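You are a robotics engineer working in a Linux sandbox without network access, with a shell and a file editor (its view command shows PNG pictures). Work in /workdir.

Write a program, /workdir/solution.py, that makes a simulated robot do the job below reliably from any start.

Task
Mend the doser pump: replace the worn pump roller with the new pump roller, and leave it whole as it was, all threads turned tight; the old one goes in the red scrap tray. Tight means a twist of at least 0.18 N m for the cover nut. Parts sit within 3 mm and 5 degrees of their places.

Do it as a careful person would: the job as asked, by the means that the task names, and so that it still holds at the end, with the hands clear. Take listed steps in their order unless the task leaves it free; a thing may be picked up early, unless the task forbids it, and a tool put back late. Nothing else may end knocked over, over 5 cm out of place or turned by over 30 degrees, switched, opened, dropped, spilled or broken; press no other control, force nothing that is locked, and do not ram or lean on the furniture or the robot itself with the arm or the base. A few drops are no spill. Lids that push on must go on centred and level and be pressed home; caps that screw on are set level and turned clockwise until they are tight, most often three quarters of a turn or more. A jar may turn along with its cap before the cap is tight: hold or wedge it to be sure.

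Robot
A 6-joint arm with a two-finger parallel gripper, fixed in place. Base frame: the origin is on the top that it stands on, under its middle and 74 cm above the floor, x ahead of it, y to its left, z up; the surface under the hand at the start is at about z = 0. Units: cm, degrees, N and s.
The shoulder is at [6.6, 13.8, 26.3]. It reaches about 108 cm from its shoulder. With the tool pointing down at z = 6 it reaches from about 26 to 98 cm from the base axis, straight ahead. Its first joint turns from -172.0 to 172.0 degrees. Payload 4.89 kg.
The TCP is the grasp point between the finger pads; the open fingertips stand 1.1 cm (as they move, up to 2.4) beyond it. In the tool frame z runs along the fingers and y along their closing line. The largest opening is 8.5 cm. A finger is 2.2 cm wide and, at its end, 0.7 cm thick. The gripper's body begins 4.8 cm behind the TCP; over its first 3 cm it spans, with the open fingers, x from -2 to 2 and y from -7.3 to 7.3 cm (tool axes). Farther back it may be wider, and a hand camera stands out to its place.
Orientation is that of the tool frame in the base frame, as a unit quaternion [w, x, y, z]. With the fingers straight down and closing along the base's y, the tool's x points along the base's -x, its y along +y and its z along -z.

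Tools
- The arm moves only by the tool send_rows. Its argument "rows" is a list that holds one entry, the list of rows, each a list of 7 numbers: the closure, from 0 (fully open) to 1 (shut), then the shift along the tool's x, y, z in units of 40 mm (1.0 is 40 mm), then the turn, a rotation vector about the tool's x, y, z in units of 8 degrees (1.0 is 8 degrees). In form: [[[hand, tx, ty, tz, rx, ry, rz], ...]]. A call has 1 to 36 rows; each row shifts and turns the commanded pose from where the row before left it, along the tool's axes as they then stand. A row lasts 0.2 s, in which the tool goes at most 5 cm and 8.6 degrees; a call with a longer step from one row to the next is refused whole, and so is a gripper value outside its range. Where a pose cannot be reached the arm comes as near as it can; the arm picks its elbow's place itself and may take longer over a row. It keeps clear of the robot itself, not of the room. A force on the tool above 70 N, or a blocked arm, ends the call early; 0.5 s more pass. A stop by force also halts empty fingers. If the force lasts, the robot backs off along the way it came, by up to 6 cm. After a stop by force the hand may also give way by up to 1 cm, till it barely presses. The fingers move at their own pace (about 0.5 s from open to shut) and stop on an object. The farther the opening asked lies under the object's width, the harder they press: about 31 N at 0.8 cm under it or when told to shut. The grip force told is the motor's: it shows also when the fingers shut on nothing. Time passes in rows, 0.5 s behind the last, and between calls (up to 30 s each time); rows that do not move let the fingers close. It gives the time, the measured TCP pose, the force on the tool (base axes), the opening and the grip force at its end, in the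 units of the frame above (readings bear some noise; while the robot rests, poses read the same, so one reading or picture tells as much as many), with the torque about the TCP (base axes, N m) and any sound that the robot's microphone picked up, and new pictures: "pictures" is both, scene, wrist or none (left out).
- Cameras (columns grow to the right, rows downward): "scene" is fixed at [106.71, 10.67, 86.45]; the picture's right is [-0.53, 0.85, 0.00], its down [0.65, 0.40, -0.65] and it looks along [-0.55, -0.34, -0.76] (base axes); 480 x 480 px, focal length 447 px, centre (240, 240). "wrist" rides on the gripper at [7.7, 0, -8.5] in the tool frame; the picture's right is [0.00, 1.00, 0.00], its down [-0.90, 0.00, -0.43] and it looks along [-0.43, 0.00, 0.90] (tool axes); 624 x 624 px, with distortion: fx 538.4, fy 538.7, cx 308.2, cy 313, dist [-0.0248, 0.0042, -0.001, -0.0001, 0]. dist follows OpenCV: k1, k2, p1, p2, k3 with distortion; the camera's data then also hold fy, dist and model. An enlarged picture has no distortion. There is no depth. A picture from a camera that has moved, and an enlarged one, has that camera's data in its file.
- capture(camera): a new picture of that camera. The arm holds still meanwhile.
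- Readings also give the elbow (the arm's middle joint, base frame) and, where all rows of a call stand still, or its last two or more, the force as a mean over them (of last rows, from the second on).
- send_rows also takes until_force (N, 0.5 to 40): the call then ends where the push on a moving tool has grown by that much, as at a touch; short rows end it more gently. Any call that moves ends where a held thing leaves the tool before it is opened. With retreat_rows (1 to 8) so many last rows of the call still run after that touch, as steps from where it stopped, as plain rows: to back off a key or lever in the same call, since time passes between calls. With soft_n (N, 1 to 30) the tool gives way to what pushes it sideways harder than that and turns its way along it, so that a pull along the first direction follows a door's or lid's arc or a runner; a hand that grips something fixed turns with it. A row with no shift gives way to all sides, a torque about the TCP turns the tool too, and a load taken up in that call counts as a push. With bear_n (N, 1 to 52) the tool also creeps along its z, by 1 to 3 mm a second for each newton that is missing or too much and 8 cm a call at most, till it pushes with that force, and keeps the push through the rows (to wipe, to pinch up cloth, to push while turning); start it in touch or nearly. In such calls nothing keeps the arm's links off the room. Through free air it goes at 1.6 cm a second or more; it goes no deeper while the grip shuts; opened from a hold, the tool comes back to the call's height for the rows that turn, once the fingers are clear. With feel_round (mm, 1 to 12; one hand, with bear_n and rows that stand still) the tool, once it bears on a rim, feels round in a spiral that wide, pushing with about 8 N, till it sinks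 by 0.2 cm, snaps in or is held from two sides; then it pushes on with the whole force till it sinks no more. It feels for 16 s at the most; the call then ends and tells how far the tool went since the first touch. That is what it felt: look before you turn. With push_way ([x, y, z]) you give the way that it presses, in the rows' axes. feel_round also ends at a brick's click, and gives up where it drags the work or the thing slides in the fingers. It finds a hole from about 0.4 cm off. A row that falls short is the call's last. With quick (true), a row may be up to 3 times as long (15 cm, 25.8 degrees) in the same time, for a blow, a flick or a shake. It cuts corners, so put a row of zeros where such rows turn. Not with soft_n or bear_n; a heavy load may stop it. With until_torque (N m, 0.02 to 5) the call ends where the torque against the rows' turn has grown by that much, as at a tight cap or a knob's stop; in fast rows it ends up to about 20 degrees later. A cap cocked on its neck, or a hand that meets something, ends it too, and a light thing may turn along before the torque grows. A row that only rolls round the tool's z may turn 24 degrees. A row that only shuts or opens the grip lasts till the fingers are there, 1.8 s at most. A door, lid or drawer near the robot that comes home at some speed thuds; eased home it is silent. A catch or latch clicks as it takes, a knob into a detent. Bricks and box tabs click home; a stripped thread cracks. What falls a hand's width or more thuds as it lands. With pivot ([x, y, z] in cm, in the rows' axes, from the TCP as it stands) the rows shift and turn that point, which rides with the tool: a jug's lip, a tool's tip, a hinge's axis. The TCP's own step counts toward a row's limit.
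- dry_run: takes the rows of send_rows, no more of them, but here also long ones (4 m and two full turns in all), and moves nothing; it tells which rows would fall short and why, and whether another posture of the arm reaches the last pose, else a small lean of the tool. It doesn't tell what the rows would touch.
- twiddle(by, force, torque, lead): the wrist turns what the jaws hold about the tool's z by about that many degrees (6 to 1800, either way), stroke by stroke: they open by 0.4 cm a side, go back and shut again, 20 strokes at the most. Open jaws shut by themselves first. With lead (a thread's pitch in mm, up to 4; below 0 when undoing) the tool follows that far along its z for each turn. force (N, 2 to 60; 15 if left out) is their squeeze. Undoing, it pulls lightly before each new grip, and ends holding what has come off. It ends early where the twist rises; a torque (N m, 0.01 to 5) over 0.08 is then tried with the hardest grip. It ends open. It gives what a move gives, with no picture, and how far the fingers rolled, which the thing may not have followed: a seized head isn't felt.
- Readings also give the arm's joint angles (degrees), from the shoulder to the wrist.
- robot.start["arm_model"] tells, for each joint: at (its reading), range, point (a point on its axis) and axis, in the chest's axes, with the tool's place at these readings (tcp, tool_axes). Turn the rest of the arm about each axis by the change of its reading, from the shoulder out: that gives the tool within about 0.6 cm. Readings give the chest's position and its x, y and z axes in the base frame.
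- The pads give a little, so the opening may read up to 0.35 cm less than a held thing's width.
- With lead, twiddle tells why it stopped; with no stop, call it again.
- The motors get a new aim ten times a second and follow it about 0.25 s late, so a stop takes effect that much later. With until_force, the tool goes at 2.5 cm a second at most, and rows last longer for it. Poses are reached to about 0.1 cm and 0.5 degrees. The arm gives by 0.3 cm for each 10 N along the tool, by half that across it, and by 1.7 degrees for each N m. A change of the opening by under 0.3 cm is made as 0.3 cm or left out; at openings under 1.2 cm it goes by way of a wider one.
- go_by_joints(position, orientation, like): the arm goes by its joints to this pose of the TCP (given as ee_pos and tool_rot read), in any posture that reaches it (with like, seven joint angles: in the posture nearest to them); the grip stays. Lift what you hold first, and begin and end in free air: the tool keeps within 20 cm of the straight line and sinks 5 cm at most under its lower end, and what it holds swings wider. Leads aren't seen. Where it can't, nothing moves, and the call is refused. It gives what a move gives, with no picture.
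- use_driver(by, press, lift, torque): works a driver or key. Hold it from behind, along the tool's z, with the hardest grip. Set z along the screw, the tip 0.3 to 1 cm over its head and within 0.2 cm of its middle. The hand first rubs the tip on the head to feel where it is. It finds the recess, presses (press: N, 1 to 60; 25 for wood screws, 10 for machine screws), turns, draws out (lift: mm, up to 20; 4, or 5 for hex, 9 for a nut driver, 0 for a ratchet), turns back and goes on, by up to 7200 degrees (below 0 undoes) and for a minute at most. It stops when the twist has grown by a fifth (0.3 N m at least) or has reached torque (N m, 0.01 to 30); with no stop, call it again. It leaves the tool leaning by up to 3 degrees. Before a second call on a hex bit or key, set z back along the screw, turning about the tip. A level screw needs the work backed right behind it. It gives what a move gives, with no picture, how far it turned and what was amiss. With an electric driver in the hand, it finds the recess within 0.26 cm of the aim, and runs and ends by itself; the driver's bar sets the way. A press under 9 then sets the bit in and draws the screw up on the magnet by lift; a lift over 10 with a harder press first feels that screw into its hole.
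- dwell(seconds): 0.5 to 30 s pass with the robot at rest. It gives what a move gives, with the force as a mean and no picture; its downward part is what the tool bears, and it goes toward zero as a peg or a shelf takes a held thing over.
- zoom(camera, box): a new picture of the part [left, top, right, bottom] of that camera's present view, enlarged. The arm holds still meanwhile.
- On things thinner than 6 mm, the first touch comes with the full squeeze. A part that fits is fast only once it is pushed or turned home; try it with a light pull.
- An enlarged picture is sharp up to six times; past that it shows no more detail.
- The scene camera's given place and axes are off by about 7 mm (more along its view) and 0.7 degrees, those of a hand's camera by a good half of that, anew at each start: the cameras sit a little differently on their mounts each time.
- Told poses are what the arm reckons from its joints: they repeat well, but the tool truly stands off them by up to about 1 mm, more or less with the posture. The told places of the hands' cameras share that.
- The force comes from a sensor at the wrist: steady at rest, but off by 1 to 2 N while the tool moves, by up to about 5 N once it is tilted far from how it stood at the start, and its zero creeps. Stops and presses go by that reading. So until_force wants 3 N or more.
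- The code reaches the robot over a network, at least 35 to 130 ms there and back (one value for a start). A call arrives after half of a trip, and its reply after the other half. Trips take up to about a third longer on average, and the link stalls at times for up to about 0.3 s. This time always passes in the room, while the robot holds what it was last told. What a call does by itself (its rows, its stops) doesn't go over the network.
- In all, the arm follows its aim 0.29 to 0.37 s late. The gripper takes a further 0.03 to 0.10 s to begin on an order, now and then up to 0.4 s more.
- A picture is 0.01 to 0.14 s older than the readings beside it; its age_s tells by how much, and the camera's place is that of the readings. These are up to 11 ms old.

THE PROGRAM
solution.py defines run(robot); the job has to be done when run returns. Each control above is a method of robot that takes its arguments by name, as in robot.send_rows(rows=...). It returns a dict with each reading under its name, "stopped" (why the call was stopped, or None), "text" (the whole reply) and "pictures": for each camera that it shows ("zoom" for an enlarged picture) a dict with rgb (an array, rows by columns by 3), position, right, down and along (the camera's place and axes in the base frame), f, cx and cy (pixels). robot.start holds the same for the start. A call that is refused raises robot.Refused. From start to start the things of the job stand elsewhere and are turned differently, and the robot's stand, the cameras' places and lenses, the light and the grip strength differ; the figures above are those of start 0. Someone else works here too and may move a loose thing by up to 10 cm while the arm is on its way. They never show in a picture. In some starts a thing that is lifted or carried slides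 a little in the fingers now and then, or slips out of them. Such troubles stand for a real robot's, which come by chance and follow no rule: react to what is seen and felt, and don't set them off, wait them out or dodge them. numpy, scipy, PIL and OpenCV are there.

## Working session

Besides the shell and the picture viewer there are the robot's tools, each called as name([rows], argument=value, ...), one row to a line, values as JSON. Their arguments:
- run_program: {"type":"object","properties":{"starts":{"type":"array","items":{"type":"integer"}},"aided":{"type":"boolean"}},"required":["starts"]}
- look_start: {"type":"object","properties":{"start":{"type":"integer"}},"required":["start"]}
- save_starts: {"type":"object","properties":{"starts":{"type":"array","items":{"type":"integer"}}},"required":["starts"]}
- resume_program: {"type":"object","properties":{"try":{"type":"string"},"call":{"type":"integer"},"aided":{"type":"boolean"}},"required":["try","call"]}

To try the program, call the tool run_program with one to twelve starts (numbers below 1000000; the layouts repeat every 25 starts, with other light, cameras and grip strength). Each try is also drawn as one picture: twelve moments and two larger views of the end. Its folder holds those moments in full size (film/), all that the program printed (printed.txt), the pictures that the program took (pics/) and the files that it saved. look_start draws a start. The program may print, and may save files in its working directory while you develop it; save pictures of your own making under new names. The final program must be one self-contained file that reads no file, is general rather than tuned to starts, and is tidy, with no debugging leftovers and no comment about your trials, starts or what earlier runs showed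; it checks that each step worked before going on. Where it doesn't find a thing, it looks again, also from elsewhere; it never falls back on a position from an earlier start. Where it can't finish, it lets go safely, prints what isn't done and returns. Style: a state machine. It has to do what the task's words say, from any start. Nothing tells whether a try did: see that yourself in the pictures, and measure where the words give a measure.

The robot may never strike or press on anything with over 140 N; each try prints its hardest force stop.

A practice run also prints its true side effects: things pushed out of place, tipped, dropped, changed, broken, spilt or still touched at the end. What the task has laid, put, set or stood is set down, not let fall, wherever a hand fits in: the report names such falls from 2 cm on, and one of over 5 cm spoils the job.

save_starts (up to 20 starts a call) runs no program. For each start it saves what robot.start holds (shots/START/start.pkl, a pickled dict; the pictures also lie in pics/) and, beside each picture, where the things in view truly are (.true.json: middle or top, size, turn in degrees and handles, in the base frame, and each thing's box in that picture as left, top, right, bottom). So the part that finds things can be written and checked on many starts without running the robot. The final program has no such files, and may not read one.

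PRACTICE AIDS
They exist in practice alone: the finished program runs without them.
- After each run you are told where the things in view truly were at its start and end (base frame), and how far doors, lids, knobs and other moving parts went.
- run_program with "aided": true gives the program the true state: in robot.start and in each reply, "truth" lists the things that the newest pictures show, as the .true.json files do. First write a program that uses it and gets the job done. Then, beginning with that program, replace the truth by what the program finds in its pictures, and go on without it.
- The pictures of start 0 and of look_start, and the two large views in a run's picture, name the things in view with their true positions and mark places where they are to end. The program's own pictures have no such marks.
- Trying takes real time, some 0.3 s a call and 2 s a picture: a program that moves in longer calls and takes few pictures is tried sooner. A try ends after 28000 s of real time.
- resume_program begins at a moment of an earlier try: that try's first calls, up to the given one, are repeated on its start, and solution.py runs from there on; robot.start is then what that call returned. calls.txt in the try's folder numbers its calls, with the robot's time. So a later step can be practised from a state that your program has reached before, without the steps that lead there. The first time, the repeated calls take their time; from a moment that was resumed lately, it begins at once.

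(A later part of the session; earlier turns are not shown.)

run_program(starts=[0,1,2,3,4,5,6,7,8,9,10,11], aided=true)

```text
start 0: the program ran to its end; ended at 1251 s after 585 calls; force stops 0; side effects: none; picture: runs/017_start0/film.png
truly, at the start (base frame, cm): doser pump middle [53.8, -18.3, 4.8], turned -172.0 degrees; pump roller middle [78.2, -17.8, 2.0], turned 27.0 degrees; pump roller middle [54.3, -21.8, 7.4], turned -172.0 degrees; rotor bridge middle [54.0, -19.3, 9.7], turned -172.0 degrees; pump cover middle [54.0, -19.3, 9.4], turned -172.0 degrees; cover nut middle [60.7, -18.3, 9.6], turned -172.0 degrees; cover nut middle [47.3, -20.3, 9.6], turned -172.0 degrees; worn pump roller middle [53.6, -16.8, 7.4], turned -172.0 degrees; doser scrap tray top [31.5, -23.2, 0.4], turned 164.0 degrees
truly, at the end (base frame, cm): doser pump middle [53.8, -18.2, 4.8], turned -172.0 degrees; pump roller middle [53.6, -16.7, 7.4], turned -41.0 degrees; pump roller middle [54.2, -21.7, 7.4], turned -172.0 degrees; rotor bridge middle [53.9, -19.2, 9.7], turned -173.0 degrees; pump cover middle [53.9, -19.3, 9.4], turned -173.0 degrees; cover nut middle [60.7, -18.3, 9.6], turned -6.0 degrees; cover nut middle [47.2, -20.1, 9.6], turned 166.0 degrees; worn pump roller middle [31.6, -23.4, 1.6], turned -42.0 degrees; doser scrap tray top [31.5, -23.2, 0.4], turned 164.0 degrees; red scrap tray middle [31.5, -23.2, 1.5], turned 164.0 degrees; amber cup middle [35.5, -47.0, 4.6], turned -4.0 degrees; doser pump leaflet middle [73.0, -51.0, 13.3], turned -179.0 degrees
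The pump is mended.
real 2486 retries 9

start 1: the program ran to its end; ended at 1012 s after 463 calls; force stops 0; side effects: doser worn roller was dropped, not set down; picture: runs/017_start1/film.png
truly, at the start (base frame, cm): doser pump middle [54.6, -30.4, 4.8], turned -170.0 degrees; pump roller middle [52.7, -6.7, 1.2], turned -177.0 degrees; pump roller middle [55.2, -33.9, 7.4], turned -170.0 degrees; rotor bridge middle [54.8, -31.4, 9.7], turned -170.0 degrees; pump cover middle [54.8, -31.4, 9.4], turned -170.0 degrees; cover nut middle [61.5, -30.2, 9.6], turned -170.0 degrees; cover nut middle [48.1, -32.6, 9.6], turned -170.0 degrees; worn pump roller middle [54.3, -29.0, 7.4], turned -170.0 degrees; doser scrap tray top [28.4, -23.8, 0.4], turned 158.0 degrees; yellow parts board middle [83.4, -26.4, 1.1], turned 172.0 degrees
truly, at the end (base frame, cm): doser pump middle [54.5, -30.4, 4.8], turned -170.0 degrees; pump roller middle [54.3, -28.9, 7.4], turned -150.0 degrees; pump roller middle [55.1, -33.9, 7.4], turned -170.0 degrees; rotor bridge middle [54.8, -31.4, 9.7], turned 10.0 degrees; pump cover middle [54.7, -31.4, 9.4], turned -170.0 degrees; cover nut middle [61.4, -30.2, 9.6], turned 73.0 degrees; cover nut middle [48.0, -32.5, 9.6], turned -51.0 degrees; worn pump roller middle [27.9, -23.8, 1.6], turned 139.0 degrees; doser scrap tray top [28.4, -23.8, 0.4], turned 158.0 degrees; amber cup middle [35.5, -47.0, 4.6], turned -4.0 degrees; doser pump leaflet middle [77.3, -53.1, 13.3], turned -177.0 degrees; red scrap tray middle [28.4, -23.8, 1.5], turned 158.0 degrees; yellow parts board middle [83.4, -26.4, 1.1], turned 172.0 degrees
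The pump is mended.
real 2134 retries 4

start 2: the program ran to its end; ended at 1148 s after 533 calls; force stops 0; side effects: none; picture: runs/017_start2/film.png
truly, at the start (base frame, cm): doser pump middle [55.5, -31.5, 4.8], turned 178.0 degrees; pump roller middle [60.4, -3.3, 1.2], turned 141.0 degrees; pump roller middle [55.4, -35.0, 7.4], turned 178.0 degrees; rotor bridge middle [55.5, -32.5, 9.7], turned 178.0 degrees; pump cover middle [55.5, -32.5, 9.4], turned 178.0 degrees; cover nut middle [62.3, -32.8, 9.6], turned 178.0 degrees; cover nut middle [48.7, -32.3, 9.6], turned 178.0 degrees; worn pump roller middle [55.6, -30.0, 7.4], turned 178.0 degrees; doser scrap tray top [30.7, -21.2, 0.4], turned 32.0 degrees; red scrap tray middle [30.7, -21.2, 1.5], turned 32.0 degrees
truly, at the end (base frame, cm): doser pump middle [55.5, -31.4, 4.8], turned 177.0 degrees; pump roller middle [55.6, -29.9, 7.4], turned 154.0 degrees; pump roller middle [55.3, -34.9, 7.4], turned 177.0 degrees; rotor bridge middle [55.4, -32.5, 9.7], turned 177.0 degrees; pump cover middle [55.4, -32.4, 9.4], turned 178.0 degrees; cover nut middle [62.2, -32.7, 9.6], turned 18.0 degrees; cover nut middle [48.6, -32.1, 9.6], turned -108.0 degrees; worn pump roller middle [30.5, -21.1, 1.6], turned -90.0 degrees; doser scrap tray top [30.7, -21.2, 0.4], turned 32.0 degrees; amber cup middle [35.5, -47.0, 4.6], turned -4.0 degrees; doser pump leaflet middle [76.2, -52.9, 13.3], turned -177.0 degrees; red scrap tray middle [30.7, -21.2, 1.5], turned 32.0 degrees
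The pump is mended.
real 2188 retries 6

start 3: the program ran to its end; ended at 812 s after 371 calls; force stops 0; side effects: doser worn roller was dropped, not set down; picture: runs/017_start3/film.png
truly, at the start (base frame, cm): doser pump middle [37.9, 3.1, 4.8], turned -82.0 degrees; pump roller middle [25.1, 22.7, 2.0], turned -127.0 degrees; pump roller middle [41.4, 3.5, 7.4], turned -82.0 degrees; rotor bridge middle [38.9, 3.2, 9.7], turned -82.0 degrees; pump cover middle [38.9, 3.2, 9.4], turned -82.0 degrees; cover nut middle [38.0, 9.9, 9.6], turned -82.0 degrees; cover nut middle [39.8, -3.6, 9.6], turned -82.0 degrees; worn pump roller middle [36.4, 2.9, 7.4], turned -82.0 degrees; doser scrap tray top [56.0, -26.8, 0.4], turned -77.0 degrees; red scrap tray middle [56.0, -26.8, 1.5], turned -77.0 degrees; amber cup middle [68.2, -1.7, 4.6], turned 131.0 degrees
truly, at the end (base frame, cm): doser pump middle [37.8, 3.1, 4.8], turned -82.0 degrees; pump roller middle [19.5, 19.3, 2.0], turned -128.0 degrees; pump roller middle [41.3, 3.6, 7.4], turned -82.0 degrees; rotor bridge middle [50.9, -11.9, 1.1], turned -80.0 degrees; pump cover middle [35.9, -22.8, 2.2], turned -140.0 degrees; cover nut middle [55.0, -2.8, 1.9], turned 147.0 degrees; cover nut middle [41.9, -33.9, 1.9], turned 121.0 degrees; worn pump roller middle [56.1, -26.9, 1.6], turned 164.0 degrees; doser scrap tray top [56.0, -26.8, 0.4], turned -77.0 degrees; yellow parts board middle [16.3, 18.7, 1.1], turned -50.0 degrees; doser pump leaflet middle [45.9, 29.4, 13.3], turned -44.0 degrees
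Not finished: a place is out of reach.
Not done: new roller, to go on the pump.
Not done: rotor bridge, to go on the pump.
Not done: cover, to go on the pump.
Not done: cover nut 1, to go on the pump.
Not done: cover nut 2, to go on the pump.
real 1544 retries 17

start 4: the program ran to its end; ended at 999 s after 453 calls; force stops 0; side effects: doser worn roller was dropped, not set down; picture: runs/017_start4/film.png
truly, at the start (base frame, cm): doser pump middle [54.1, -14.1, 4.8], turned -101.0 degrees; pump roller middle [66.3, -27.9, 1.2], turned 81.0 degrees; pump roller middle [57.5, -14.7, 7.4], turned -101.0 degrees; rotor bridge middle [55.1, -14.2, 9.7], turned -101.0 degrees; pump cover middle [55.1, -14.2, 9.4], turned -101.0 degrees; cover nut middle [56.4, -7.6, 9.6], turned -101.0 degrees; cover nut middle [53.7, -20.9, 9.6], turned -101.0 degrees; worn pump roller middle [52.6, -13.8, 7.4], turned -101.0 degrees; doser scrap tray top [31.2, -21.9, 0.4], turned 172.0 degrees; amber cup middle [35.5, -47.0, 4.6], turned -4.0 degrees; red scrap tray middle [31.2, -21.9, 1.5], turned 172.0 degrees; glass cloth middle [-0.1, -34.0, 2.4], its own corners [[8.4, -28.8, 1.3], [4.0, -41.6, 0.1], [-2.1, -34.6, 5.8], [-8.5, -20.9, 0.2]], 25% lying open
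truly, at the end (base frame, cm): doser pump middle [53.9, -14.0, 4.8], turned -100.0 degrees; pump roller middle [52.5, -13.7, 7.4], turned -20.0 degrees; pump roller middle [57.4, -14.6, 7.4], turned -101.0 degrees; rotor bridge middle [54.9, -14.1, 9.7], turned -100.0 degrees; pump cover middle [55.0, -14.2, 9.4], turned -101.0 degrees; cover nut middle [56.1, -7.4, 9.6], turned 147.0 degrees; cover nut middle [53.7, -20.8, 9.6], turned 121.0 degrees; worn pump roller middle [31.5, -22.1, 1.6], turned 84.0 degrees; doser scrap tray top [31.2, -21.9, 0.4], turned 172.0 degrees; red scrap tray middle [31.2, -21.9, 1.5], turned 172.0 degrees; yellow parts board middle [83.3, -20.6, 1.1], turned -175.0 degrees
The pump is mended.
real 2124 retries 3

start 5: the program ran to its end; ended at 938 s after 413 calls; force stops 0; side effects: none; picture: runs/017_start5/film.png
truly, at the start (base frame, cm): doser pump middle [58.1, -13.0, 4.8], turned 176.0 degrees; pump roller middle [55.1, -28.3, 1.2], turned 47.0 degrees; pump roller middle [57.8, -16.5, 7.4], turned 176.0 degrees; rotor bridge middle [58.0, -14.0, 9.7], turned 176.0 degrees; pump cover middle [58.0, -14.0, 9.4], turned 176.0 degrees; cover nut middle [64.8, -14.4, 9.6], turned 176.0 degrees; cover nut middle [51.2, -13.5, 9.6], turned 176.0 degrees; worn pump roller middle [58.2, -11.5, 7.4], turned 176.0 degrees; doser scrap tray top [31.4, -23.7, 0.4], turned 89.0 degrees; yellow parts board middle [84.4, -20.7, 1.1], turned 173.0 degrees
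truly, at the end (base frame, cm): doser pump middle [58.0, -13.1, 4.8], turned 175.0 degrees; pump roller middle [58.1, -11.6, 7.4], turned 88.0 degrees; pump roller middle [57.7, -16.5, 7.4], turned 175.0 degrees; rotor bridge middle [58.0, -14.1, 9.7], turned 175.0 degrees; pump cover middle [58.0, -14.1, 9.4], turned 175.0 degrees; cover nut middle [64.7, -14.6, 9.6], turned -136.0 degrees; cover nut middle [51.2, -13.5, 9.6], turned -82.0 degrees; worn pump roller middle [31.6, -23.7, 1.6], turned -90.0 degrees; doser scrap tray top [31.4, -23.7, 0.4], turned 89.0 degrees; yellow parts board middle [84.4, -20.7, 1.1], turned 173.0 degrees; red scrap tray middle [31.4, -23.7, 1.5], turned 89.0 degrees; doser pump leaflet middle [72.2, -48.6, 13.3], turned -177.0 degrees
The pump is mended.
real 1876 retries 1

start 6: the program ran to its end; ended at 1153 s after 507 calls; force stops 0; side effects: none; picture: runs/017_start6/film.png
truly, at the start (base frame, cm): doser pump middle [44.6, -5.0, 4.8], turned -82.0 degrees; pump roller middle [35.3, 13.3, 2.0], turned 95.0 degrees; pump roller middle [48.0, -4.5, 7.4], turned -82.0 degrees; rotor bridge middle [45.6, -4.9, 9.7], turned -82.0 degrees; pump cover middle [45.6, -4.9, 9.4], turned -82.0 degrees; cover nut middle [44.6, 1.9, 9.6], turned -82.0 degrees; cover nut middle [46.5, -11.6, 9.6], turned -82.0 degrees; worn pump roller middle [43.1, -5.2, 7.4], turned -82.0 degrees; doser scrap tray top [61.3, -32.2, 0.4], turned 142.0 degrees; doser pump leaflet middle [52.3, 24.1, 13.3], turned -46.0 degrees; amber cup middle [75.3, -8.8, 4.6], turned 131.0 degrees
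truly, at the end (base frame, cm): doser pump middle [44.4, -5.0, 4.8], turned -82.0 degrees; pump roller middle [42.9, -5.2, 7.4], turned -48.0 degrees; pump roller middle [47.9, -4.5, 7.4], turned -82.0 degrees; rotor bridge middle [45.4, -4.9, 9.7], turned -82.0 degrees; pump cover middle [45.4, -4.9, 9.4], turned -82.0 degrees; cover nut middle [44.5, 1.8, 9.6], turned 175.0 degrees; cover nut middle [46.3, -11.6, 9.6], turned -31.0 degrees; worn pump roller middle [61.3, -32.1, 1.6], turned 105.0 degrees; doser scrap tray top [61.3, -32.2, 0.4], turned 142.0 degrees; doser pump leaflet middle [52.3, 24.1, 13.3], turned -46.0 degrees; amber cup middle [75.3, -8.8, 4.6], turned 131.0 degrees; yellow parts board middle [24.7, 13.1, 1.1], turned -34.0 degrees
The pump is mended.
real 2319 retries 5

start 7: the program ran to its end; ended at 1375 s after 602 calls; force stops 0; side effects: none; picture: runs/017_start7/film.png
truly, at the start (base frame, cm): doser pump middle [60.2, -21.9, 4.8], turned -158.0 degrees; pump roller middle [64.9, -36.6, 1.2], turned 178.0 degrees; pump roller middle [61.5, -25.2, 7.4], turned -158.0 degrees; rotor bridge middle [60.6, -22.8, 9.7], turned -158.0 degrees; pump cover middle [60.6, -22.8, 9.4], turned -158.0 degrees; cover nut middle [66.9, -20.3, 9.6], turned -158.0 degrees; cover nut middle [54.3, -25.4, 9.6], turned -158.0 degrees; worn pump roller middle [59.7, -20.5, 7.4], turned -158.0 degrees; doser scrap tray top [29.5, -23.9, 0.4], turned -162.0 degrees
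truly, at the end (base frame, cm): doser pump middle [60.2, -21.8, 4.8], turned -158.0 degrees; pump roller middle [59.6, -20.4, 7.4], turned -60.0 degrees; pump roller middle [61.5, -25.1, 7.4], turned -158.0 degrees; rotor bridge middle [60.5, -22.7, 9.7], turned -158.0 degrees; pump cover middle [60.6, -22.8, 9.4], turned -158.0 degrees; cover nut middle [66.8, -20.2, 9.6], turned 18.0 degrees; cover nut middle [54.2, -25.3, 9.6], turned -146.0 degrees; worn pump roller middle [29.3, -23.9, 1.6], turned -44.0 degrees; doser scrap tray top [29.5, -23.9, 0.4], turned -162.0 degrees; doser pump leaflet middle [71.8, -54.9, 13.3], turned 180.0 degrees; yellow parts board middle [86.8, -23.7, 1.1], turned -164.0 degrees
The pump is mended.
real 2911 retries 10

start 8: the program ran to its end; ended at 1305 s after 617 calls; force stops 0; side effects: none; picture: runs/017_start8/film.png
truly, at the start (base frame, cm): doser pump middle [44.6, -10.5, 4.8], turned -83.0 degrees; pump roller middle [43.2, 6.9, 1.2], turned 50.0 degrees; pump roller middle [48.1, -10.1, 7.4], turned -83.0 degrees; rotor bridge middle [45.6, -10.4, 9.7], turned -83.0 degrees; pump cover middle [45.6, -10.4, 9.4], turned -83.0 degrees; cover nut middle [44.8, -3.7, 9.6], turned -83.0 degrees; cover nut middle [46.4, -17.2, 9.6], turned -83.0 degrees; worn pump roller middle [43.1, -10.7, 7.4], turned -83.0 degrees; doser scrap tray top [63.8, -35.6, 0.4], turned -14.0 degrees; red scrap tray middle [63.8, -35.6, 1.5], turned -14.0 degrees
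truly, at the end (base frame, cm): doser pump middle [44.4, -10.4, 4.8], turned -82.0 degrees; pump roller middle [42.9, -10.6, 7.4], turned 31.0 degrees; pump roller middle [47.8, -9.9, 7.4], turned -82.0 degrees; rotor bridge middle [45.4, -10.3, 9.7], turned -82.0 degrees; pump cover middle [45.4, -10.3, 9.4], turned -82.0 degrees; cover nut middle [44.4, -3.6, 9.6], turned -40.0 degrees; cover nut middle [46.3, -17.0, 9.6], turned -135.0 degrees; worn pump roller middle [63.7, -35.8, 1.6], turned 76.0 degrees; doser scrap tray top [63.8, -35.6, 0.4], turned -14.0 degrees; doser pump leaflet middle [54.4, 21.2, 13.3], turned -45.0 degrees; amber cup middle [75.3, -8.8, 4.6], turned 131.0 degrees; yellow parts board middle [28.3, 8.3, 1.1], turned -39.0 degrees
The pump is mended.
real 2686 retries 8

start 9: the program ran to its end; ended at 927 s after 436 calls; force stops 0; side effects: none; picture: runs/017_start9/film.png
truly, at the start (base frame, cm): doser pump middle [40.8, -15.1, 4.8], turned -79.0 degrees; pump roller middle [48.7, -1.8, 1.2], turned 21.0 degrees; pump roller middle [44.3, -14.5, 7.4], turned -79.0 degrees; rotor bridge middle [41.8, -15.0, 9.7], turned -79.0 degrees; pump cover middle [41.8, -15.0, 9.4], turned -79.0 degrees; cover nut middle [40.5, -8.3, 9.6], turned -79.0 degrees; cover nut middle [43.1, -21.6, 9.6], turned -79.0 degrees; worn pump roller middle [39.4, -15.4, 7.4], turned -79.0 degrees; doser scrap tray top [62.1, -30.4, 0.4], turned -46.0 degrees
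truly, at the end (base frame, cm): doser pump middle [40.5, -15.1, 4.8], turned -79.0 degrees; pump roller middle [39.0, -15.4, 7.4], turned -56.0 degrees; pump roller middle [43.9, -14.4, 7.4], turned -79.0 degrees; rotor bridge middle [41.5, -14.9, 9.7], turned -79.0 degrees; pump cover middle [41.5, -14.9, 9.4], turned -79.0 degrees; cover nut middle [40.2, -8.2, 9.6], turned -179.0 degrees; cover nut middle [42.8, -21.6, 9.6], turned 17.0 degrees; worn pump roller middle [62.0, -30.3, 1.6], turned -175.0 degrees; doser scrap tray top [62.1, -30.4, 0.4], turned -46.0 degrees; red scrap tray middle [62.1, -30.4, 1.5], turned -46.0 degrees; amber cup middle [71.8, -5.3, 4.6], turned 131.0 degrees
The pump is mended.
real 2016 retries 2

start 10: the program ran to its end; ended at 617 s after 221 calls; force stops 0; side effects: doser pump cover on the floor; picture: runs/017_start10/film.png
truly, at the start (base frame, cm): doser pump middle [53.6, -5.1, 4.8], turned -180.0 degrees; pump roller middle [71.4, -30.8, 2.0], turned -151.0 degrees; pump roller middle [53.6, -8.6, 7.4], turned -180.0 degrees; rotor bridge middle [53.6, -6.1, 9.7], turned -180.0 degrees; pump cover middle [53.6, -6.1, 9.4], turned -180.0 degrees; cover nut middle [60.4, -6.1, 9.6], turned -180.0 degrees; cover nut middle [46.8, -6.2, 9.6], turned -180.0 degrees; worn pump roller middle [53.6, -3.6, 7.4], turned -180.0 degrees; doser scrap tray top [29.3, -23.3, 0.4], turned -148.0 degrees; yellow parts board middle [81.0, -23.1, 1.1], turned 153.0 degrees
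truly, at the end (base frame, cm): doser pump middle [53.6, -5.2, 4.8], turned 180.0 degrees; pump roller middle [71.4, -30.8, 2.0], turned -151.0 degrees; pump roller middle [53.6, -8.7, 7.4], turned 180.0 degrees; rotor bridge middle [53.6, -6.2, 9.7], turned 180.0 degrees; cover nut middle [70.9, -5.9, 1.9], turned 169.0 degrees; cover nut middle [59.7, -30.2, 1.9], turned 54.0 degrees; worn pump roller middle [53.6, -3.7, 7.4], turned 180.0 degrees; doser scrap tray top [29.3, -23.3, 0.4], turned -148.0 degrees
Not finished: the cover was not found.
Not done: cover, to go aside.
Not done: rotor bridge, to go aside.
Not done: worn roller, to go in the tray.
Not done: new roller, to go on the pump.
Not done: rotor bridge, to go on the pump.
Not done: cover, to go on the pump.
Not done: cover nut 1, to go on the pump.
Not done: cover nut 2, to go on the pump.
real 1236 retries 2

start 11: the program ran to its end; ended at 552 s after 197 calls; force stops 0; side effects: none; picture: runs/017_start11/film.png
truly, at the start (base frame, cm): doser pump middle [48.4, -5.5, 4.8], turned -27.0 degrees; pump roller middle [33.5, 3.7, 1.2], turned 2.0 degrees; pump roller middle [50.0, -2.4, 7.4], turned -27.0 degrees; rotor bridge middle [48.9, -4.6, 9.7], turned -27.0 degrees; pump cover middle [48.9, -4.6, 9.4], turned -27.0 degrees; cover nut middle [42.8, -1.5, 9.6], turned -27.0 degrees; cover nut middle [54.9, -7.7, 9.6], turned -27.0 degrees; worn pump roller middle [47.8, -6.8, 7.4], turned -27.0 degrees; doser scrap tray top [57.9, -30.5, 0.4], turned -73.0 degrees; red scrap tray middle [57.9, -30.5, 1.5], turned -73.0 degrees
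truly, at the end (base frame, cm): doser pump middle [48.4, -5.5, 4.8], turned -27.0 degrees; pump roller middle [33.5, 3.7, 1.2], turned 2.0 degrees; pump roller middle [50.0, -2.4, 7.4], turned -27.0 degrees; rotor bridge middle [48.9, -4.6, 9.6], turned -27.0 degrees; pump cover middle [49.1, -4.5, 10.2], turned -27.0 degrees; cover nut middle [43.8, -38.7, 1.9], turned 172.0 degrees; cover nut middle [62.9, -15.7, 1.9], turned -160.0 degrees; worn pump roller middle [47.8, -6.8, 7.4], turned -27.0 degrees; doser scrap tray top [57.9, -30.5, 0.4], turned -73.0 degrees
Not finished: the cover was not found.
Not done: cover, to go aside.
Not done: rotor bridge, to go aside.
Not done: worn roller, to go in the tray.
Not done: new roller, to go on the pump.
Not done: rotor bridge, to go on the pump.
Not done: cover, to go on the pump.
Not done: cover nut 1, to go on the pump.
Not done: cover nut 2, to go on the pump.
real 1210 retries 1
```

```bash
cd /workdir; for s in 0 1 2 3 4 5 6 7 8 9 10 11; do echo "== $s"; grep -E "DROP|retry" runs/017_start$s/trace.txt | cut -c1-200; done
```

```text
== 0
 127 DROP cover nut 2 loose [60.83 -18.22 18.96] pump frame [-6.84 -0.07 18.96]
 128 retry cover nut 2 keeps slipping from the fingers
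 150 DROP cover nut 2 loose [65.80 -16.12 5.99] pump frame [-12.05 -1.44 5.99]
 151 retry cover nut 2 keeps slipping from the fingers
 187 retry cover nut 2 could not be stood up
 213 retry cover nut 2 could not be stood up
 280 DROP worn roller tray [53.81 -16.72 13.91] pump frame [-0.02 -2.58 13.91]
 281 retry worn roller keeps slipping from the fingers
 303 DROP worn roller tray [53.71 -16.92 13.34] pump frame [0.11 -2.40 13.34]
 304 retry worn roller keeps slipping from the fingers
 407 retry cover nut 1 was not where it had been seen
 417 retry cover nut 1 cannot be held square
 454 retry cover nut 1 could not be stood up
== 1
 161 DROP rotor bridge loose [45.76 -14.51 15.12] pump frame [5.89 -18.26 15.12]
 162 retry rotor bridge keeps slipping from the fingers
 205 DROP worn roller tray [27.82 -23.93 25.03] pump frame [25.15 -12.16 25.03]
 206 retry worn roller keeps slipping from the fingers
 256 DROP rotor bridge pump [54.69 -31.50 14.15] pump frame [0.02 -0.02 14.15]
 257 retry rotor bridge keeps slipping from the fingers
 279 DROP rotor bridge pump [54.59 -31.61 16.07] pump frame [0.14 0.07 16.07]
 280 retry rotor bridge keeps slipping from the fingers
== 2
 144 DROP cover loose [55.59 -32.36 20.99] pump frame [-0.07 -0.01 20.99]
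 145 retry cover keeps slipping from the fingers
 292 DROP cover nut 1 pump [79.26 -7.53 9.02] pump frame [-22.78 -25.71 9.02]
 293 retry cover nut 1 keeps slipping from the fingers
 329 retry cover nut 1 could not be stood up
 404 DROP cover nut 2 pump [71.66 -10.26 8.28] pump frame [-15.18 -22.77 8.28]
 405 retry cover nut 2 keeps slipping from the fingers
 427 DROP cover nut 2 pump [70.70 -24.55 6.79] pump frame [-14.87 -8.45 6.79]
 428 retry cover nut 2 keeps slipping from the fingers
 465 retry cover nut 2 could not be stood up
== 3
 127 DROP cover nut 2 loose [37.95 9.80 16.88] pump frame [-6.79 -0.14 16.88]
 128 retry cover nut 2 keeps slipping from the fingers
 148 retry cover nut 2 could not be gripped
 158 retry cover nut 2 could not be gripped
 168 retry cover nut 2 could not be gripped
 178 retry cover nut 2 could not be gripped
 188 retry cover nut 2 could not be gripped
 198 retry cover nut 2 could not be gripped
 225 retry cover nut 2 could not be stood up
 300 DROP worn roller tray [56.20 -26.99 12.04] pump frame [32.32 12.83 12.04]
 301 retry worn roller keeps slipping from the fingers
 321 retry new roller was not where it had been seen
 332 retry new roller could not be gripped
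 336 retry new roller was not found
 359 DROP new roller pump [19.31 19.98 8.45] pump frame [-19.42 -17.01 8.45]
 360 retry new roller keeps slipping from the fingers
 361 retry blocked a place is out of reach
 363 retry blocked a place is out of reach
 365 retry blocked a place is out of reach
 367 retry blocked a place is out of reach
== 4
 127 DROP cover nut 2 loose [56.41 -7.74 18.71] pump frame [-6.76 -0.01 18.71]
 128 retry cover nut 2 keeps slipping from the fingers
 219 DROP worn roller tray [31.43 -21.99 21.34] pump frame [11.84 -21.80 21.34]
 220 retry worn roller keeps slipping from the fingers
 266 DROP rotor bridge pump [51.30 -23.65 21.00] pump frame [9.92 -1.96 21.00]
 267 retry rotor bridge keeps slipping from the fingers
== 5
  70 DROP cover nut 1 loose [84.22 -1.01 17.59] pump frame [-25.20 -14.64 17.59]
  71 retry cover nut 1 keeps slipping from the fingers
== 6
  70 DROP cover nut 1 loose [46.59 -11.65 17.87] pump frame [6.83 0.06 17.87]
  71 retry cover nut 1 keeps slipping from the fingers
 150 DROP cover nut 2 loose [48.65 -24.88 21.02] pump frame [20.13 0.32 21.02]
 151 retry cover nut 2 keeps slipping from the fingers
 207 DROP rotor bridge loose [45.73 -4.86 16.26] pump frame [-0.04 0.20 16.26]
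 208 retry rotor bridge keeps slipping from the fingers
 318 DROP cover pump [38.57 -28.94 8.59] pump frame [22.82 -10.21 8.59]
 319 retry cover keeps slipping from the fingers
 375 retry cover nut 1 could not be stood up
== 7
  70 DROP cover nut 1 loose [54.42 -25.37 17.71] pump frame [6.80 0.05 17.71]
  71 retry cover nut 1 keeps slipping from the fingers
 170 DROP cover nut 2 loose [66.95 -20.39 18.36] pump frame [-6.76 0.10 18.36]
 171 retry cover nut 2 keeps slipping from the fingers
 207 retry cover nut 2 could not be stood up
 219 DROP cover nut 2 loose [40.03 -10.68 8.64] pump frame [14.60 -18.94 8.64]
 220 retry cover nut 2 keeps slipping from the fingers
 324 DROP new roller pump [65.23 -36.55 7.09] pump frame [0.92 14.39 7.09]
 325 retry new roller keeps slipping from the fingers
 361 retry new roller could not be stood up
 410 retry cover was not where it had been seen
 509 retry cover nut 2 has no pump to go on
 522 retry cover nut 2 has no pump to go on
 535 retry cover nut 2 has no pump to go on
== 8
 162 DROP cover nut 2 loose [44.44 -3.34 17.01] pump frame [-7.15 -0.31 17.01]
 163 retry cover nut 2 keeps slipping from the fingers
 183 retry cover nut 2 could not be gripped
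 210 retry cover nut 2 could not be stood up
 237 retry cover nut 2 could not be stood up
 283 DROP rotor bridge loose [45.29 -10.18 15.95] pump frame [-0.13 -0.16 15.95]
 284 retry rotor bridge keeps slipping from the fingers
 328 DROP worn roller tray [58.33 -26.06 24.95] pump frame [17.32 10.71 24.95]
 329 retry worn roller keeps slipping from the fingers
 376 retry new roller could not be gripped
 403 retry new roller could not be stood up
== 9
  72 DROP cover nut 1 loose [26.72 -30.03 9.99] pump frame [11.95 -17.53 9.99]
  73 retry cover nut 1 keeps slipping from the fingers
 206 DROP worn roller tray [39.08 -15.43 14.23] pump frame [0.04 -2.49 14.23]
 207 retry worn roller keeps slipping from the fingers
== 10
 144 DROP cover loose [78.53 -1.59 21.06] pump frame [-24.98 -4.74 21.06]
 145 retry cover keeps slipping from the fingers
 169 retry cover was not found
== 11
 144 DROP cover loose [48.76 -4.57 17.15] pump frame [-0.11 0.03 17.15]
 145 retry cover keeps slipping from the fingers
```

```bash
cd /workdir; echo 11; sed -n '/DROP/,$p' runs/017_start11/trace.txt | cut -c1-220; echo; echo 3; awk '$1>=305' runs/017_start3/trace.txt | cut -c1-220; tail -15 runs/017_start3/calls.txt | cut -c1-250; echo; echo 7; awk '$1>=495 && $1<=556' runs/017_start7/trace.txt | cut -c1-220; cat dev/show.py dev/replay.py dev/mkcases.py dev/cases.py
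```

```text
11
 144 DROP cover loose [48.76 -4.57 17.15] pump frame [-0.11 0.03 17.15]
 145 -- slipped
 145 retry cover keeps slipping from the fingers
 145 -- search
 155 spotted cover 0 None [0.41 0.40 0.39 0.38]
 165 spotted cover 0 None [0.49 0.48 0.47 0.47]
 175 spotted cover 0 None [0.49 0.49 0.48 0.48]
 185 spotted cover 0 None [0.49 0.49 0.45 0.45]
 195 spotted cover 0 None [0.43 0.43 0.41 0.40]

3
 311 spotted worn roller 0.93 [[56.18 -26.92 0.32] 0.00] [0.93 0.76 0.76 0.74]
 311 -- examine
 315 examine 0.92 [-0.00 0.02 0.08] 0.00
 315 -- step_done
 315 -- next_step
 315 STEP new roller pump
 315 -- examine
 319 examine 0.88 [-0.03 0.03 0.01] 0.00
 319 -- approach
 321 approach 0.04 [0.20 0.04 0.01] 0.00
 321 retry new roller was not where it had been seen
 321 -- examine
 325 examine 0.00 [-0.01 0.00 -0.00] 0.00
 325 spotted new roller 0.89 [[18.66 18.83 0.86] 0.00] [0.89 0.47 0.46 0.45]
 325 -- approach
 327 approach 0.80 [0.01 0.03 -0.02] 0.00
 327 -- grasp
 330 missed False [0.55 -0.14 1.32] 0.00
 332 retry new roller could not be gripped
 332 -- next_step
 332 STEP new roller pump
 332 -- examine
 336 examine 0.48 [-0.02 0.18 -0.03] 0.00
 336 spotted new roller 0 None [0.33 0.33 0.26 0.25]
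 336 retry new roller was not found
 336 -- search
 346 spotted new roller 0.74 [[18.69 19.04 0.81] 0.00] [0.74 0.42 0.40 0.38]
 346 -- examine
 350 examine 0.63 [-0.05 0.00 -0.01] 0.00
 350 -- approach
 352 approach 0.81 [0.06 0.09 -0.01] 0.00
 352 -- grasp
 356 took 2.48 [0.14 0.03 0.27] [-0.30 0.50 -0.60]
 356 -- lift
 359 DROP new roller pump [19.31 19.98 8.45] pump frame [-19.42 -17.01 8.45]
 360 -- slipped
 360 retry new roller keeps slipping from the fingers
 360 -- search
 361 -- ?
 361 retry blocked a place is out of reach
 363 -- ?
 363 retry blocked a place is out of reach
 365 -- ?
 365 retry blocked a place is out of reach
 367 -- ?
 367 retry blocked a place is out of reach
 369 -- ?
357 793.6 s send_rows
358 794.8 s send_rows
359 796.2 s send_rows
360 797.5 s send_rows
361 800.1 s send_rows
362 801.3 s send_rows
363 802.5 s send_rows
364 803.7 s send_rows
365 804.7 s send_rows
366 805.9 s send_rows
367 806.8 s send_rows
368 808.0 s send_rows
369 809.0 s send_rows
370 810.2 s send_rows
371 811.6 s send_rows

7
 495 pump [-0.02 -0.07] -0.64 0.58
 495 check 0.83 [0.01 -0.01 -0.03] 0.34
 495 -- step_done
 495 -- next_step
 495 STEP cover nut 2 pump
 495 -- examine
 499 examine 0.75 [-0.06 -0.03 0.07] 0.00
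 499 -- approach
 501 approach 0.77 [0.02 0.01 -0.06] 0.00
 501 -- grasp
 504 took 2.60 [0.04 -0.02 -0.03] [0.70 -0.60 -0.20]
 504 -- lift
 505 -- carry
 505 -- seat
 509 held [0.78 0.78 0.70 0.79 0.78] [0.07 -0.09 0.04] [-0.37 -0.20 -0.00]
 509 pump [-0.05 0.06] 0.05 0.45
 509 retry cover nut 2 has no pump to go on
 509 -- refind_pump
 517 pump [-0.02 0.02] -0.05 0.59
 517 -- next_step
 517 STEP cover nut 2 pump
 517 -- carry
 517 -- seat
 522 held [0.79 0.79 0.69 0.54 0.80] [-0.01 0.00 0.01] [-0.08 0.14 -0.00]
 522 pump [-0.04 0.04] -0.06 0.44
 522 retry cover nut 2 has no pump to go on
 522 -- refind_pump
 530 pump [0.00 -0.02] -0.08 0.60
 530 -- next_step
 530 STEP cover nut 2 pump
 530 -- carry
 530 -- seat
 535 held [0.84 0.84 0.67 0.57 0.84] [0.01 0.01 0.00] [-0.07 0.04 -0.00]
 535 pump [-0.01 0.03] 0.03 0.44
 535 retry cover nut 2 has no pump to go on
 535 -- refind_pump
 543 pump [0.01 0.03] 0.00 0.60
 543 -- next_step
 543 STEP cover nut 2 pump
 543 -- carry
 543 -- seat
 548 held [0.85 0.85 0.66 0.55 0.80] [-0.01 -0.01 -0.01] [-0.00 -0.18 -0.00]
 548 pump [-0.04 0.03] 0.07 0.45
 550 seat -0.07 [0.00 0.07 0.53] [1.00 -0.20 -0.90]
 550 -- screw
 555 stroke 300.34 False [66.75 -20.18 13.18] [-2.30 -1.90 -0.50]
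# show.py run from to [size]: pictures between calls, and a list of the calls
import sys; exec(open('/workdir/dev/v.py').read())
def calls(log,a,b,names=None):
    for i in range(a,min(b+1,len(log))):
        n,k,r=log[i]
        o={x:y for x,y in k.items() if x!='rows'}
        s=f"{i} {n} {len(k['rows'][0]) if 'rows' in k else ''} {o or ''} "
        if 'ee_pos' in r: s+=f"t={r['time']} {r['ee_pos']} yaw {attitude(toolpose(r))[0]:.0f} F{r['contact_force']} M{r['moment']} gap {r['finger_gap']} "
        if r.get('stopped'): s+=r['stopped'][:70]
        if r.get('sound'): s+=' SOUND '+str(r['sound'])
        if names and r.get('truth'): s+=' '.join(f"{t['name']}{t['centre']}y{t['yaw']}t{t['tilt']}" for t in r['truth'] if t['name'] in names)
        print(s)
if __name__=='__main__':
    log=load(sys.argv[1]); a,b=int(sys.argv[2]),int(sys.argv[3]); calls(log,a,b,sys.argv[4:])
    ims=[p['pic']['rgb'] for p in pics(log,('wrist','scene','zoom')) if a<=p['i']<=b]
    if ims: mont(ims,min(len(ims),4),440)
# replay.py SRC EXTRA run...: rerun the program on a recorded log and dump each part search as a case
import sys,glob,pickle,os,copy as _c
sys.path.insert(0,'/workdir/dev'); from ld import *
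src,extra,run_name=sys.argv[1:4]
code=''.join(open(f).read() for f in sorted(glob.glob(src+'/*.py')))+(open(extra).read() if extra!='-' else '')
exec(code)
def LOG(*a): pass
log=load(run_name)
class Fake:
    class Refused(Exception): pass
    def __init__(s): s.i=0; s.start=log[0][2]
    def __getattr__(s,n):
        def g(**k):
            s.i+=1
            if s.i>=len(log) or log[s.i][0]!=n: raise SystemExit(f'{run_name} diverged at {s.i} of {len(log)}')
            return log[s.i][2]
        return g
fake=Fake(); job=Job(fake); _look=Job.look
def look(self):
    v=_look(self); v.index=fake.i; return v
Job.look=look
_sp=Bench.spot_part; n=[0]
P=lambda p: None if p is None else (p.pos,p.rot)
def sp(self,part,views,centre,span):
    case=dict(run=run_name,call=fake.i,part=part.name,views=[v.index for v in views],centre=centre,span=span,mount=job.mount,cast=job.cast,pump=P(self.pump),tray=self.tray,
      survey=[v.index for v in job.survey_views],parts={p.name:(p.where,P(p.pose),p.seat) for p in self.parts})
    r=_sp(self,part,views,centre,span); case['found']=P(part.pose) if r else None
    pickle.dump(case,open(f'/workdir/dev/cases/{run_name}_{fake.i}.pkl','wb')); n[0]+=1
    if n[0]>=9: raise SystemExit(run_name+' enough')
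    return r
Bench.spot_part=sp
_plan=Job.plan
def plan(self): self.survey_views=self.views; return _plan(self)
Job.plan=plan
job.run()
# survey cases for the new roller, straight from the traces
exec(open('/workdir/dev/v.py').read())
import re,os
for d in sorted(glob.glob('/workdir/runs/'+sys.argv[1])):
    run=os.path.basename(d); L=[l for l in open(d+'/trace.txt') if re.match(r' *\d+ survey ',l)]
    if not L or not os.path.exists(d+'/log.pkl'): continue
    v=[float(x) for x in re.findall(r'-?\d+\.?\d*',L[-1])]; call=int(v[0]); pump=Pose(v[2:5],turn('z',v[5])); mount=np.r_[v[6:9],np.radians(v[9:12])]
    log=load(run); idx=[p['i'] for p in pics(log,('wrist',)) if 0<p['i']<=call][-10:-4]
    cast=np.median([unit(table_grey(log[i][2]['pictures']['wrist']['rgb'].astype(np.float32))) for i in idx],axis=0)
    b=Bench(); b.set_pump(pump); P=lambda p: None if p is None else (p.pos,p.rot)
    pickle.dump(dict(run=run,call=call,part='new roller',views=idx,survey=idx,centre=pump.pos,span=55,mount=mount,cast=cast,pump=P(pump),tray=None,parts={p.name:(p.where,P(p.pose),p.seat) for p in b.parts}),open(f'/workdir/dev/cases/{run}_{call}.pkl','wb'))
exec(open('/workdir/dev/v.py').read())
import time,os
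LOG=lambda *a:None
NAMES={'cover nut 1':'cover nut','cover nut 2':'cover nut','cover':'pump cover','rotor bridge':'rotor bridge','worn roller':'worn pump roller','new roller':'pump roller'}
_logs={}; _charts={}
def getlog(r):
    if r not in _logs:
        _logs.clear(); _logs[r]=load(r)
    return _logs[r]
def view_at(log,i,c):
    j=i
    while 'ee_pos' not in log[j][2]: j-=1
    r=log[j][2]; return View(log[i][2]['pictures']['wrist'],toolpose(r),r['finger_gap'],c['mount'],c['cast'])
def build(f):
    c=pickle.load(open(f,'rb')); log=getlog(c['run']); b=Bench(); b.pump=Pose(*c['pump']); b.tray=c['tray']
    if c['run'] not in _charts: _charts[c['run']]=Chart([view_at(log,i,c) for i in c['survey']],b.pump)
    b.chart=_charts[c['run']]
    for p in b.parts:
        w,po,seat=c['parts'][p.name]; p.where=w; p.pose=po and Pose(*po); p.seat=seat
    part=[p for p in b.parts if p.name==c['part']][0]; b.in_work=part
    views=[view_at(log,i,c) for i in c['views']]
    tr={}
    for i in c['views']:
        for t in log[i][2].get('truth') or []:
            if t['name']==NAMES[part.name]: tr[tuple(np.round(t['centre'],0))]=t
    others=[p.pose.apply((0,0,p.kind.height/2)) for p in b.parts if p is not part and p.pose and NAMES.get(p.name,'pump roller')==NAMES[part.name]]
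    tr=[t for t in tr.values() if all(np.linalg.norm(o-t['centre'])>1 for o in others)]
    return c,b,part,views,tr
def files(pat='*'):
    return sorted(glob.glob(f'/workdir/dev/cases/{pat}.pkl'),key=lambda f:(f.rsplit('_',1)[0],int(f.rsplit('_',1)[1][:-4])))
def evaluate(f,verbose=True):
    c,b,part,views,tr=build(f); t=time.time(); got=[]
    global LOG
    LOG=lambda *a: got.append(a)
    ok=b.spot_part(part,views,c['centre'],c['span']); dt=time.time()-t
    mid=part.pose.apply((0,0,part.kind.height/2)) if ok else None
    err=min([np.linalg.norm(mid-x['centre']) for x in tr],default=99) if ok else None
    T=tr and min(tr,key=lambda x:np.linalg.norm(np.array(x['centre'])-(mid if ok else c['centre'])))
    near=T and apart(T['centre'],c['centre'])<c['span']
    tag='ok  ' if ok and err<0.45 and (abs(part.pose.tilt-T['tilt'])<12 or part.kind is ROLLER and abs(180-part.pose.tilt-T['tilt'])<12) else 'BAD ' if ok else 'MISS' if near else 'none'
    good=lambda p: any(np.linalg.norm(p.apply((0,0,part.kind.height/2))-x['centre'])<0.45 and (abs(p.tilt-x['tilt'])<12 or part.kind is ROLLER and abs(180-p.tilt-x['tilt'])<12) for x in tr)
    far=lambda p: all(np.linalg.norm(p.apply((0,0,part.kind.height/2))-x['centre'])>1.5 for x in tr)
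    sc=[max([s for s,p in b.found if good(p)],default=0),max([s for s,p in b.found if not good(p) and not far(p)],default=0),max([s for s,p in b.found if far(p)],default=0)]
    if verbose or tag in('BAD ','MISS'): print(tag,os.path.basename(f)[:-4],part.name,f'n{len(views)} z{views[0].tool.pos[2]:.0f}',np.round(sc[:3],2),f'err {err:.2f} tilt {part.pose.tilt:.0f}' if ok else '','| true',T and (T['centre'],T['tilt']),f'{dt:.0f}s',flush=True)
    return tag
if __name__=='__main__':
    fs=files(sys.argv[1] if len(sys.argv)>1 else '*')
    if len(sys.argv)>3:
        runs=sorted({f.rsplit('_',1)[0] for f in fs}); fs=[f for f in fs if runs.index(f.rsplit('_',1)[0])%2==int(sys.argv[3])]
    from collections import Counter
    print(Counter(evaluate(f,len(sys.argv)>2 and sys.argv[2]=='v') for f in fs))
```

View /workdir/runs/017_start11/film.png

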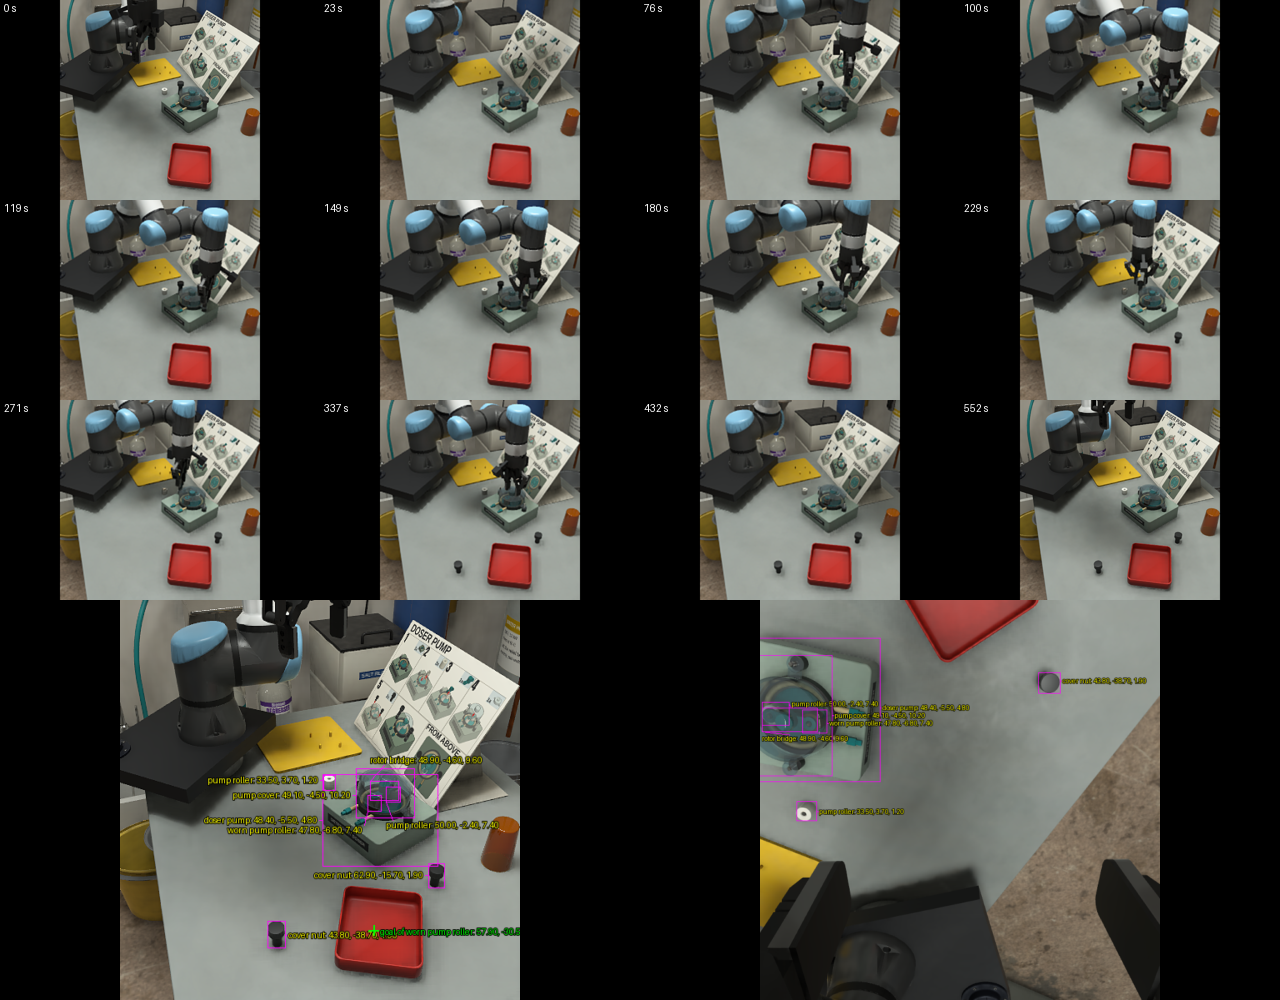

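```bash
cd /workdir; cat dev/v.py dev/ld.py; python dev/show.py 017_start11 145 156 'pump cover' | cut -c1-260
```

```text
import sys,glob; sys.path.insert(0,'/workdir/dev')
from ld import *
for f in sorted(glob.glob('/workdir/src/*.py')): exec(compile(open(f).read(),f,'exec'))
LOG=print
np.set_printoptions(precision=3,suppress=True,linewidth=160)
def toolpose(r):
    q=r['tool_rot']; return Pose(r['ee_pos'],Rotation.from_quat([q[1],q[2],q[3],q[0]]).as_matrix())
def mkview(p,mount=np.zeros(6)):
    if p['cam']=='scene': return View(p['pic'])
    return View(p['pic'],toolpose(p['read']),p['read']['finger_gap'],mount)
def truepump(tr):
    g=lambda n:[t for t in tr if t['name']==n]
    pts=[t['centre'][:2] for t in g('cover nut')+g('pump cover')+g('rotor bridge')+g('worn pump roller')+[t for t in g('pump roller') if t['centre'][2]>5]]
    return Pose([*np.mean(pts,0),0],turn('z',g('doser pump')[0]['yaw']))
def draw(v,items,box=None,k=2):
    im=cv2.resize(v.rgb.astype(np.uint8),None,fx=k,fy=k,interpolation=cv2.INTER_CUBIC)
    for shape,pose in items:
        _,px,_=v.edges(shape,pose)
        for u in px: cv2.circle(im,tuple(np.round(((u+0.5)*k-0.5)*16).astype(int)),16,(255,0,255),-1,cv2.LINE_AA,4)
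    if box is not None:
        c=(v.project(np.array(box[0],float))*k).astype(int); h=int(box[1]*k*v.scale(np.array(box[0],float)))
        im=np.pad(im,((2*h,2*h),(2*h,2*h),(0,0)))[c[1]+h:c[1]+3*h,c[0]+h:c[0]+3*h]
    return im
def oldview(d,n,mount):
    p=json.load(open(f'/workdir/runs/{d}/pics/{n}.json')); p['rgb']=np.array(Image.open(f'/workdir/runs/{d}/pics/{n}.png').convert('RGB')); return View(p,mount=mount)
import pickle, cv2, numpy as np, json, glob
from PIL import Image
def load(d):
    log=pickle.load(open(f'/workdir/runs/{d}/log.pkl','rb'))
    for n,k,r in log:
        for p in (r.get('pictures') or {}).values(): p['rgb']=cv2.imdecode(p['rgb'],cv2.IMREAD_UNCHANGED)
    return log
def pics(log,cams=('wrist','zoom')):
    out=[]; last=None
    for i,(n,k,r) in enumerate(log):
        if 'ee_pos' in r: last=r
        for c,p in (r.get('pictures') or {}).items():
            if c in cams: out.append(dict(i=i,pic=p,read=last,truth=r.get('truth'),cam=c))
    return out
def mont(ims,cols,size,name='m.png'):
    W=Image.new('RGB',(size*min(cols,len(ims)),size*((len(ims)+cols-1)//cols)))
    for i,x in enumerate(ims): W.paste(Image.fromarray(np.ascontiguousarray(x)).convert('RGB').resize((size,size),Image.LANCZOS),((i%cols)*size,(i//cols)*size))
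    W.save('/workdir/'+name)
145 send_rows 2  t=344.9 [48.76, -4.57, 17.15] yaw 63 F[0.1, 0.0, -0.2] M[-0.03, 0.04, 0.01] gap 0.0 pump cover[49.1, -4.5, 10.2]y-27.0t9
146 send_rows 17  t=349.1 [48.74, -4.54, 29.99] yaw 120 F[-0.2, 0.3, 0.3] M[-0.05, 0.0, 0.01] gap 8.52 pump cover[49.1, -4.5, 10.2]y-27.0t9
147 capture  {'camera': 'wrist'} pump cover[49.1, -4.5, 10.2]y-27.0t9
148 send_rows 6  t=351.2 [48.74, -4.55, 29.99] yaw 48 F[-0.5, 0.3, -0.1] M[-0.07, -0.05, 0.01] gap 8.52 pump cover[49.1, -4.5, 10.2]y-27.0t9
149 capture  {'camera': 'wrist'} pump cover[49.1, -4.5, 10.2]y-27.0t9
150 send_rows 6  t=353.2 [48.73, -4.55, 29.99] yaw -24 F[0.3, 0.1, 0.1] M[-0.04, 0.05, 0.0] gap 8.52 pump cover[49.1, -4.5, 10.2]y-27.0t9
151 capture  {'camera': 'wrist'} pump cover[49.1, -4.5, 10.2]y-27.0t9
152 send_rows 6  t=355.3 [48.74, -4.56, 29.98] yaw -96 F[-0.3, 0.2, 0.0] M[-0.03, -0.02, 0.0] gap 8.52 pump cover[49.1, -4.5, 10.2]y-27.0t9
153 capture  {'camera': 'wrist'} pump cover[49.1, -4.5, 10.2]y-27.0t9
154 send_rows 6  t=357.4 [48.72, -4.52, 29.98] yaw -168 F[-0.1, 0.3, 0.2] M[-0.06, 0.0, 0.01] gap 8.52 pump cover[49.1, -4.5, 10.2]y-27.0t9
155 capture  {'camera': 'wrist'} pump cover[49.1, -4.5, 10.2]y-27.0t9
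156 send_rows 10  t=390.2 [48.77, -4.61, 44.99] yaw -168 F[-0.4, 0.7, -0.4] M[-0.11, -0.01, 0.0] gap 8.52 pump cover[49.1, -4.5, 10.2]y-27.0t9
```

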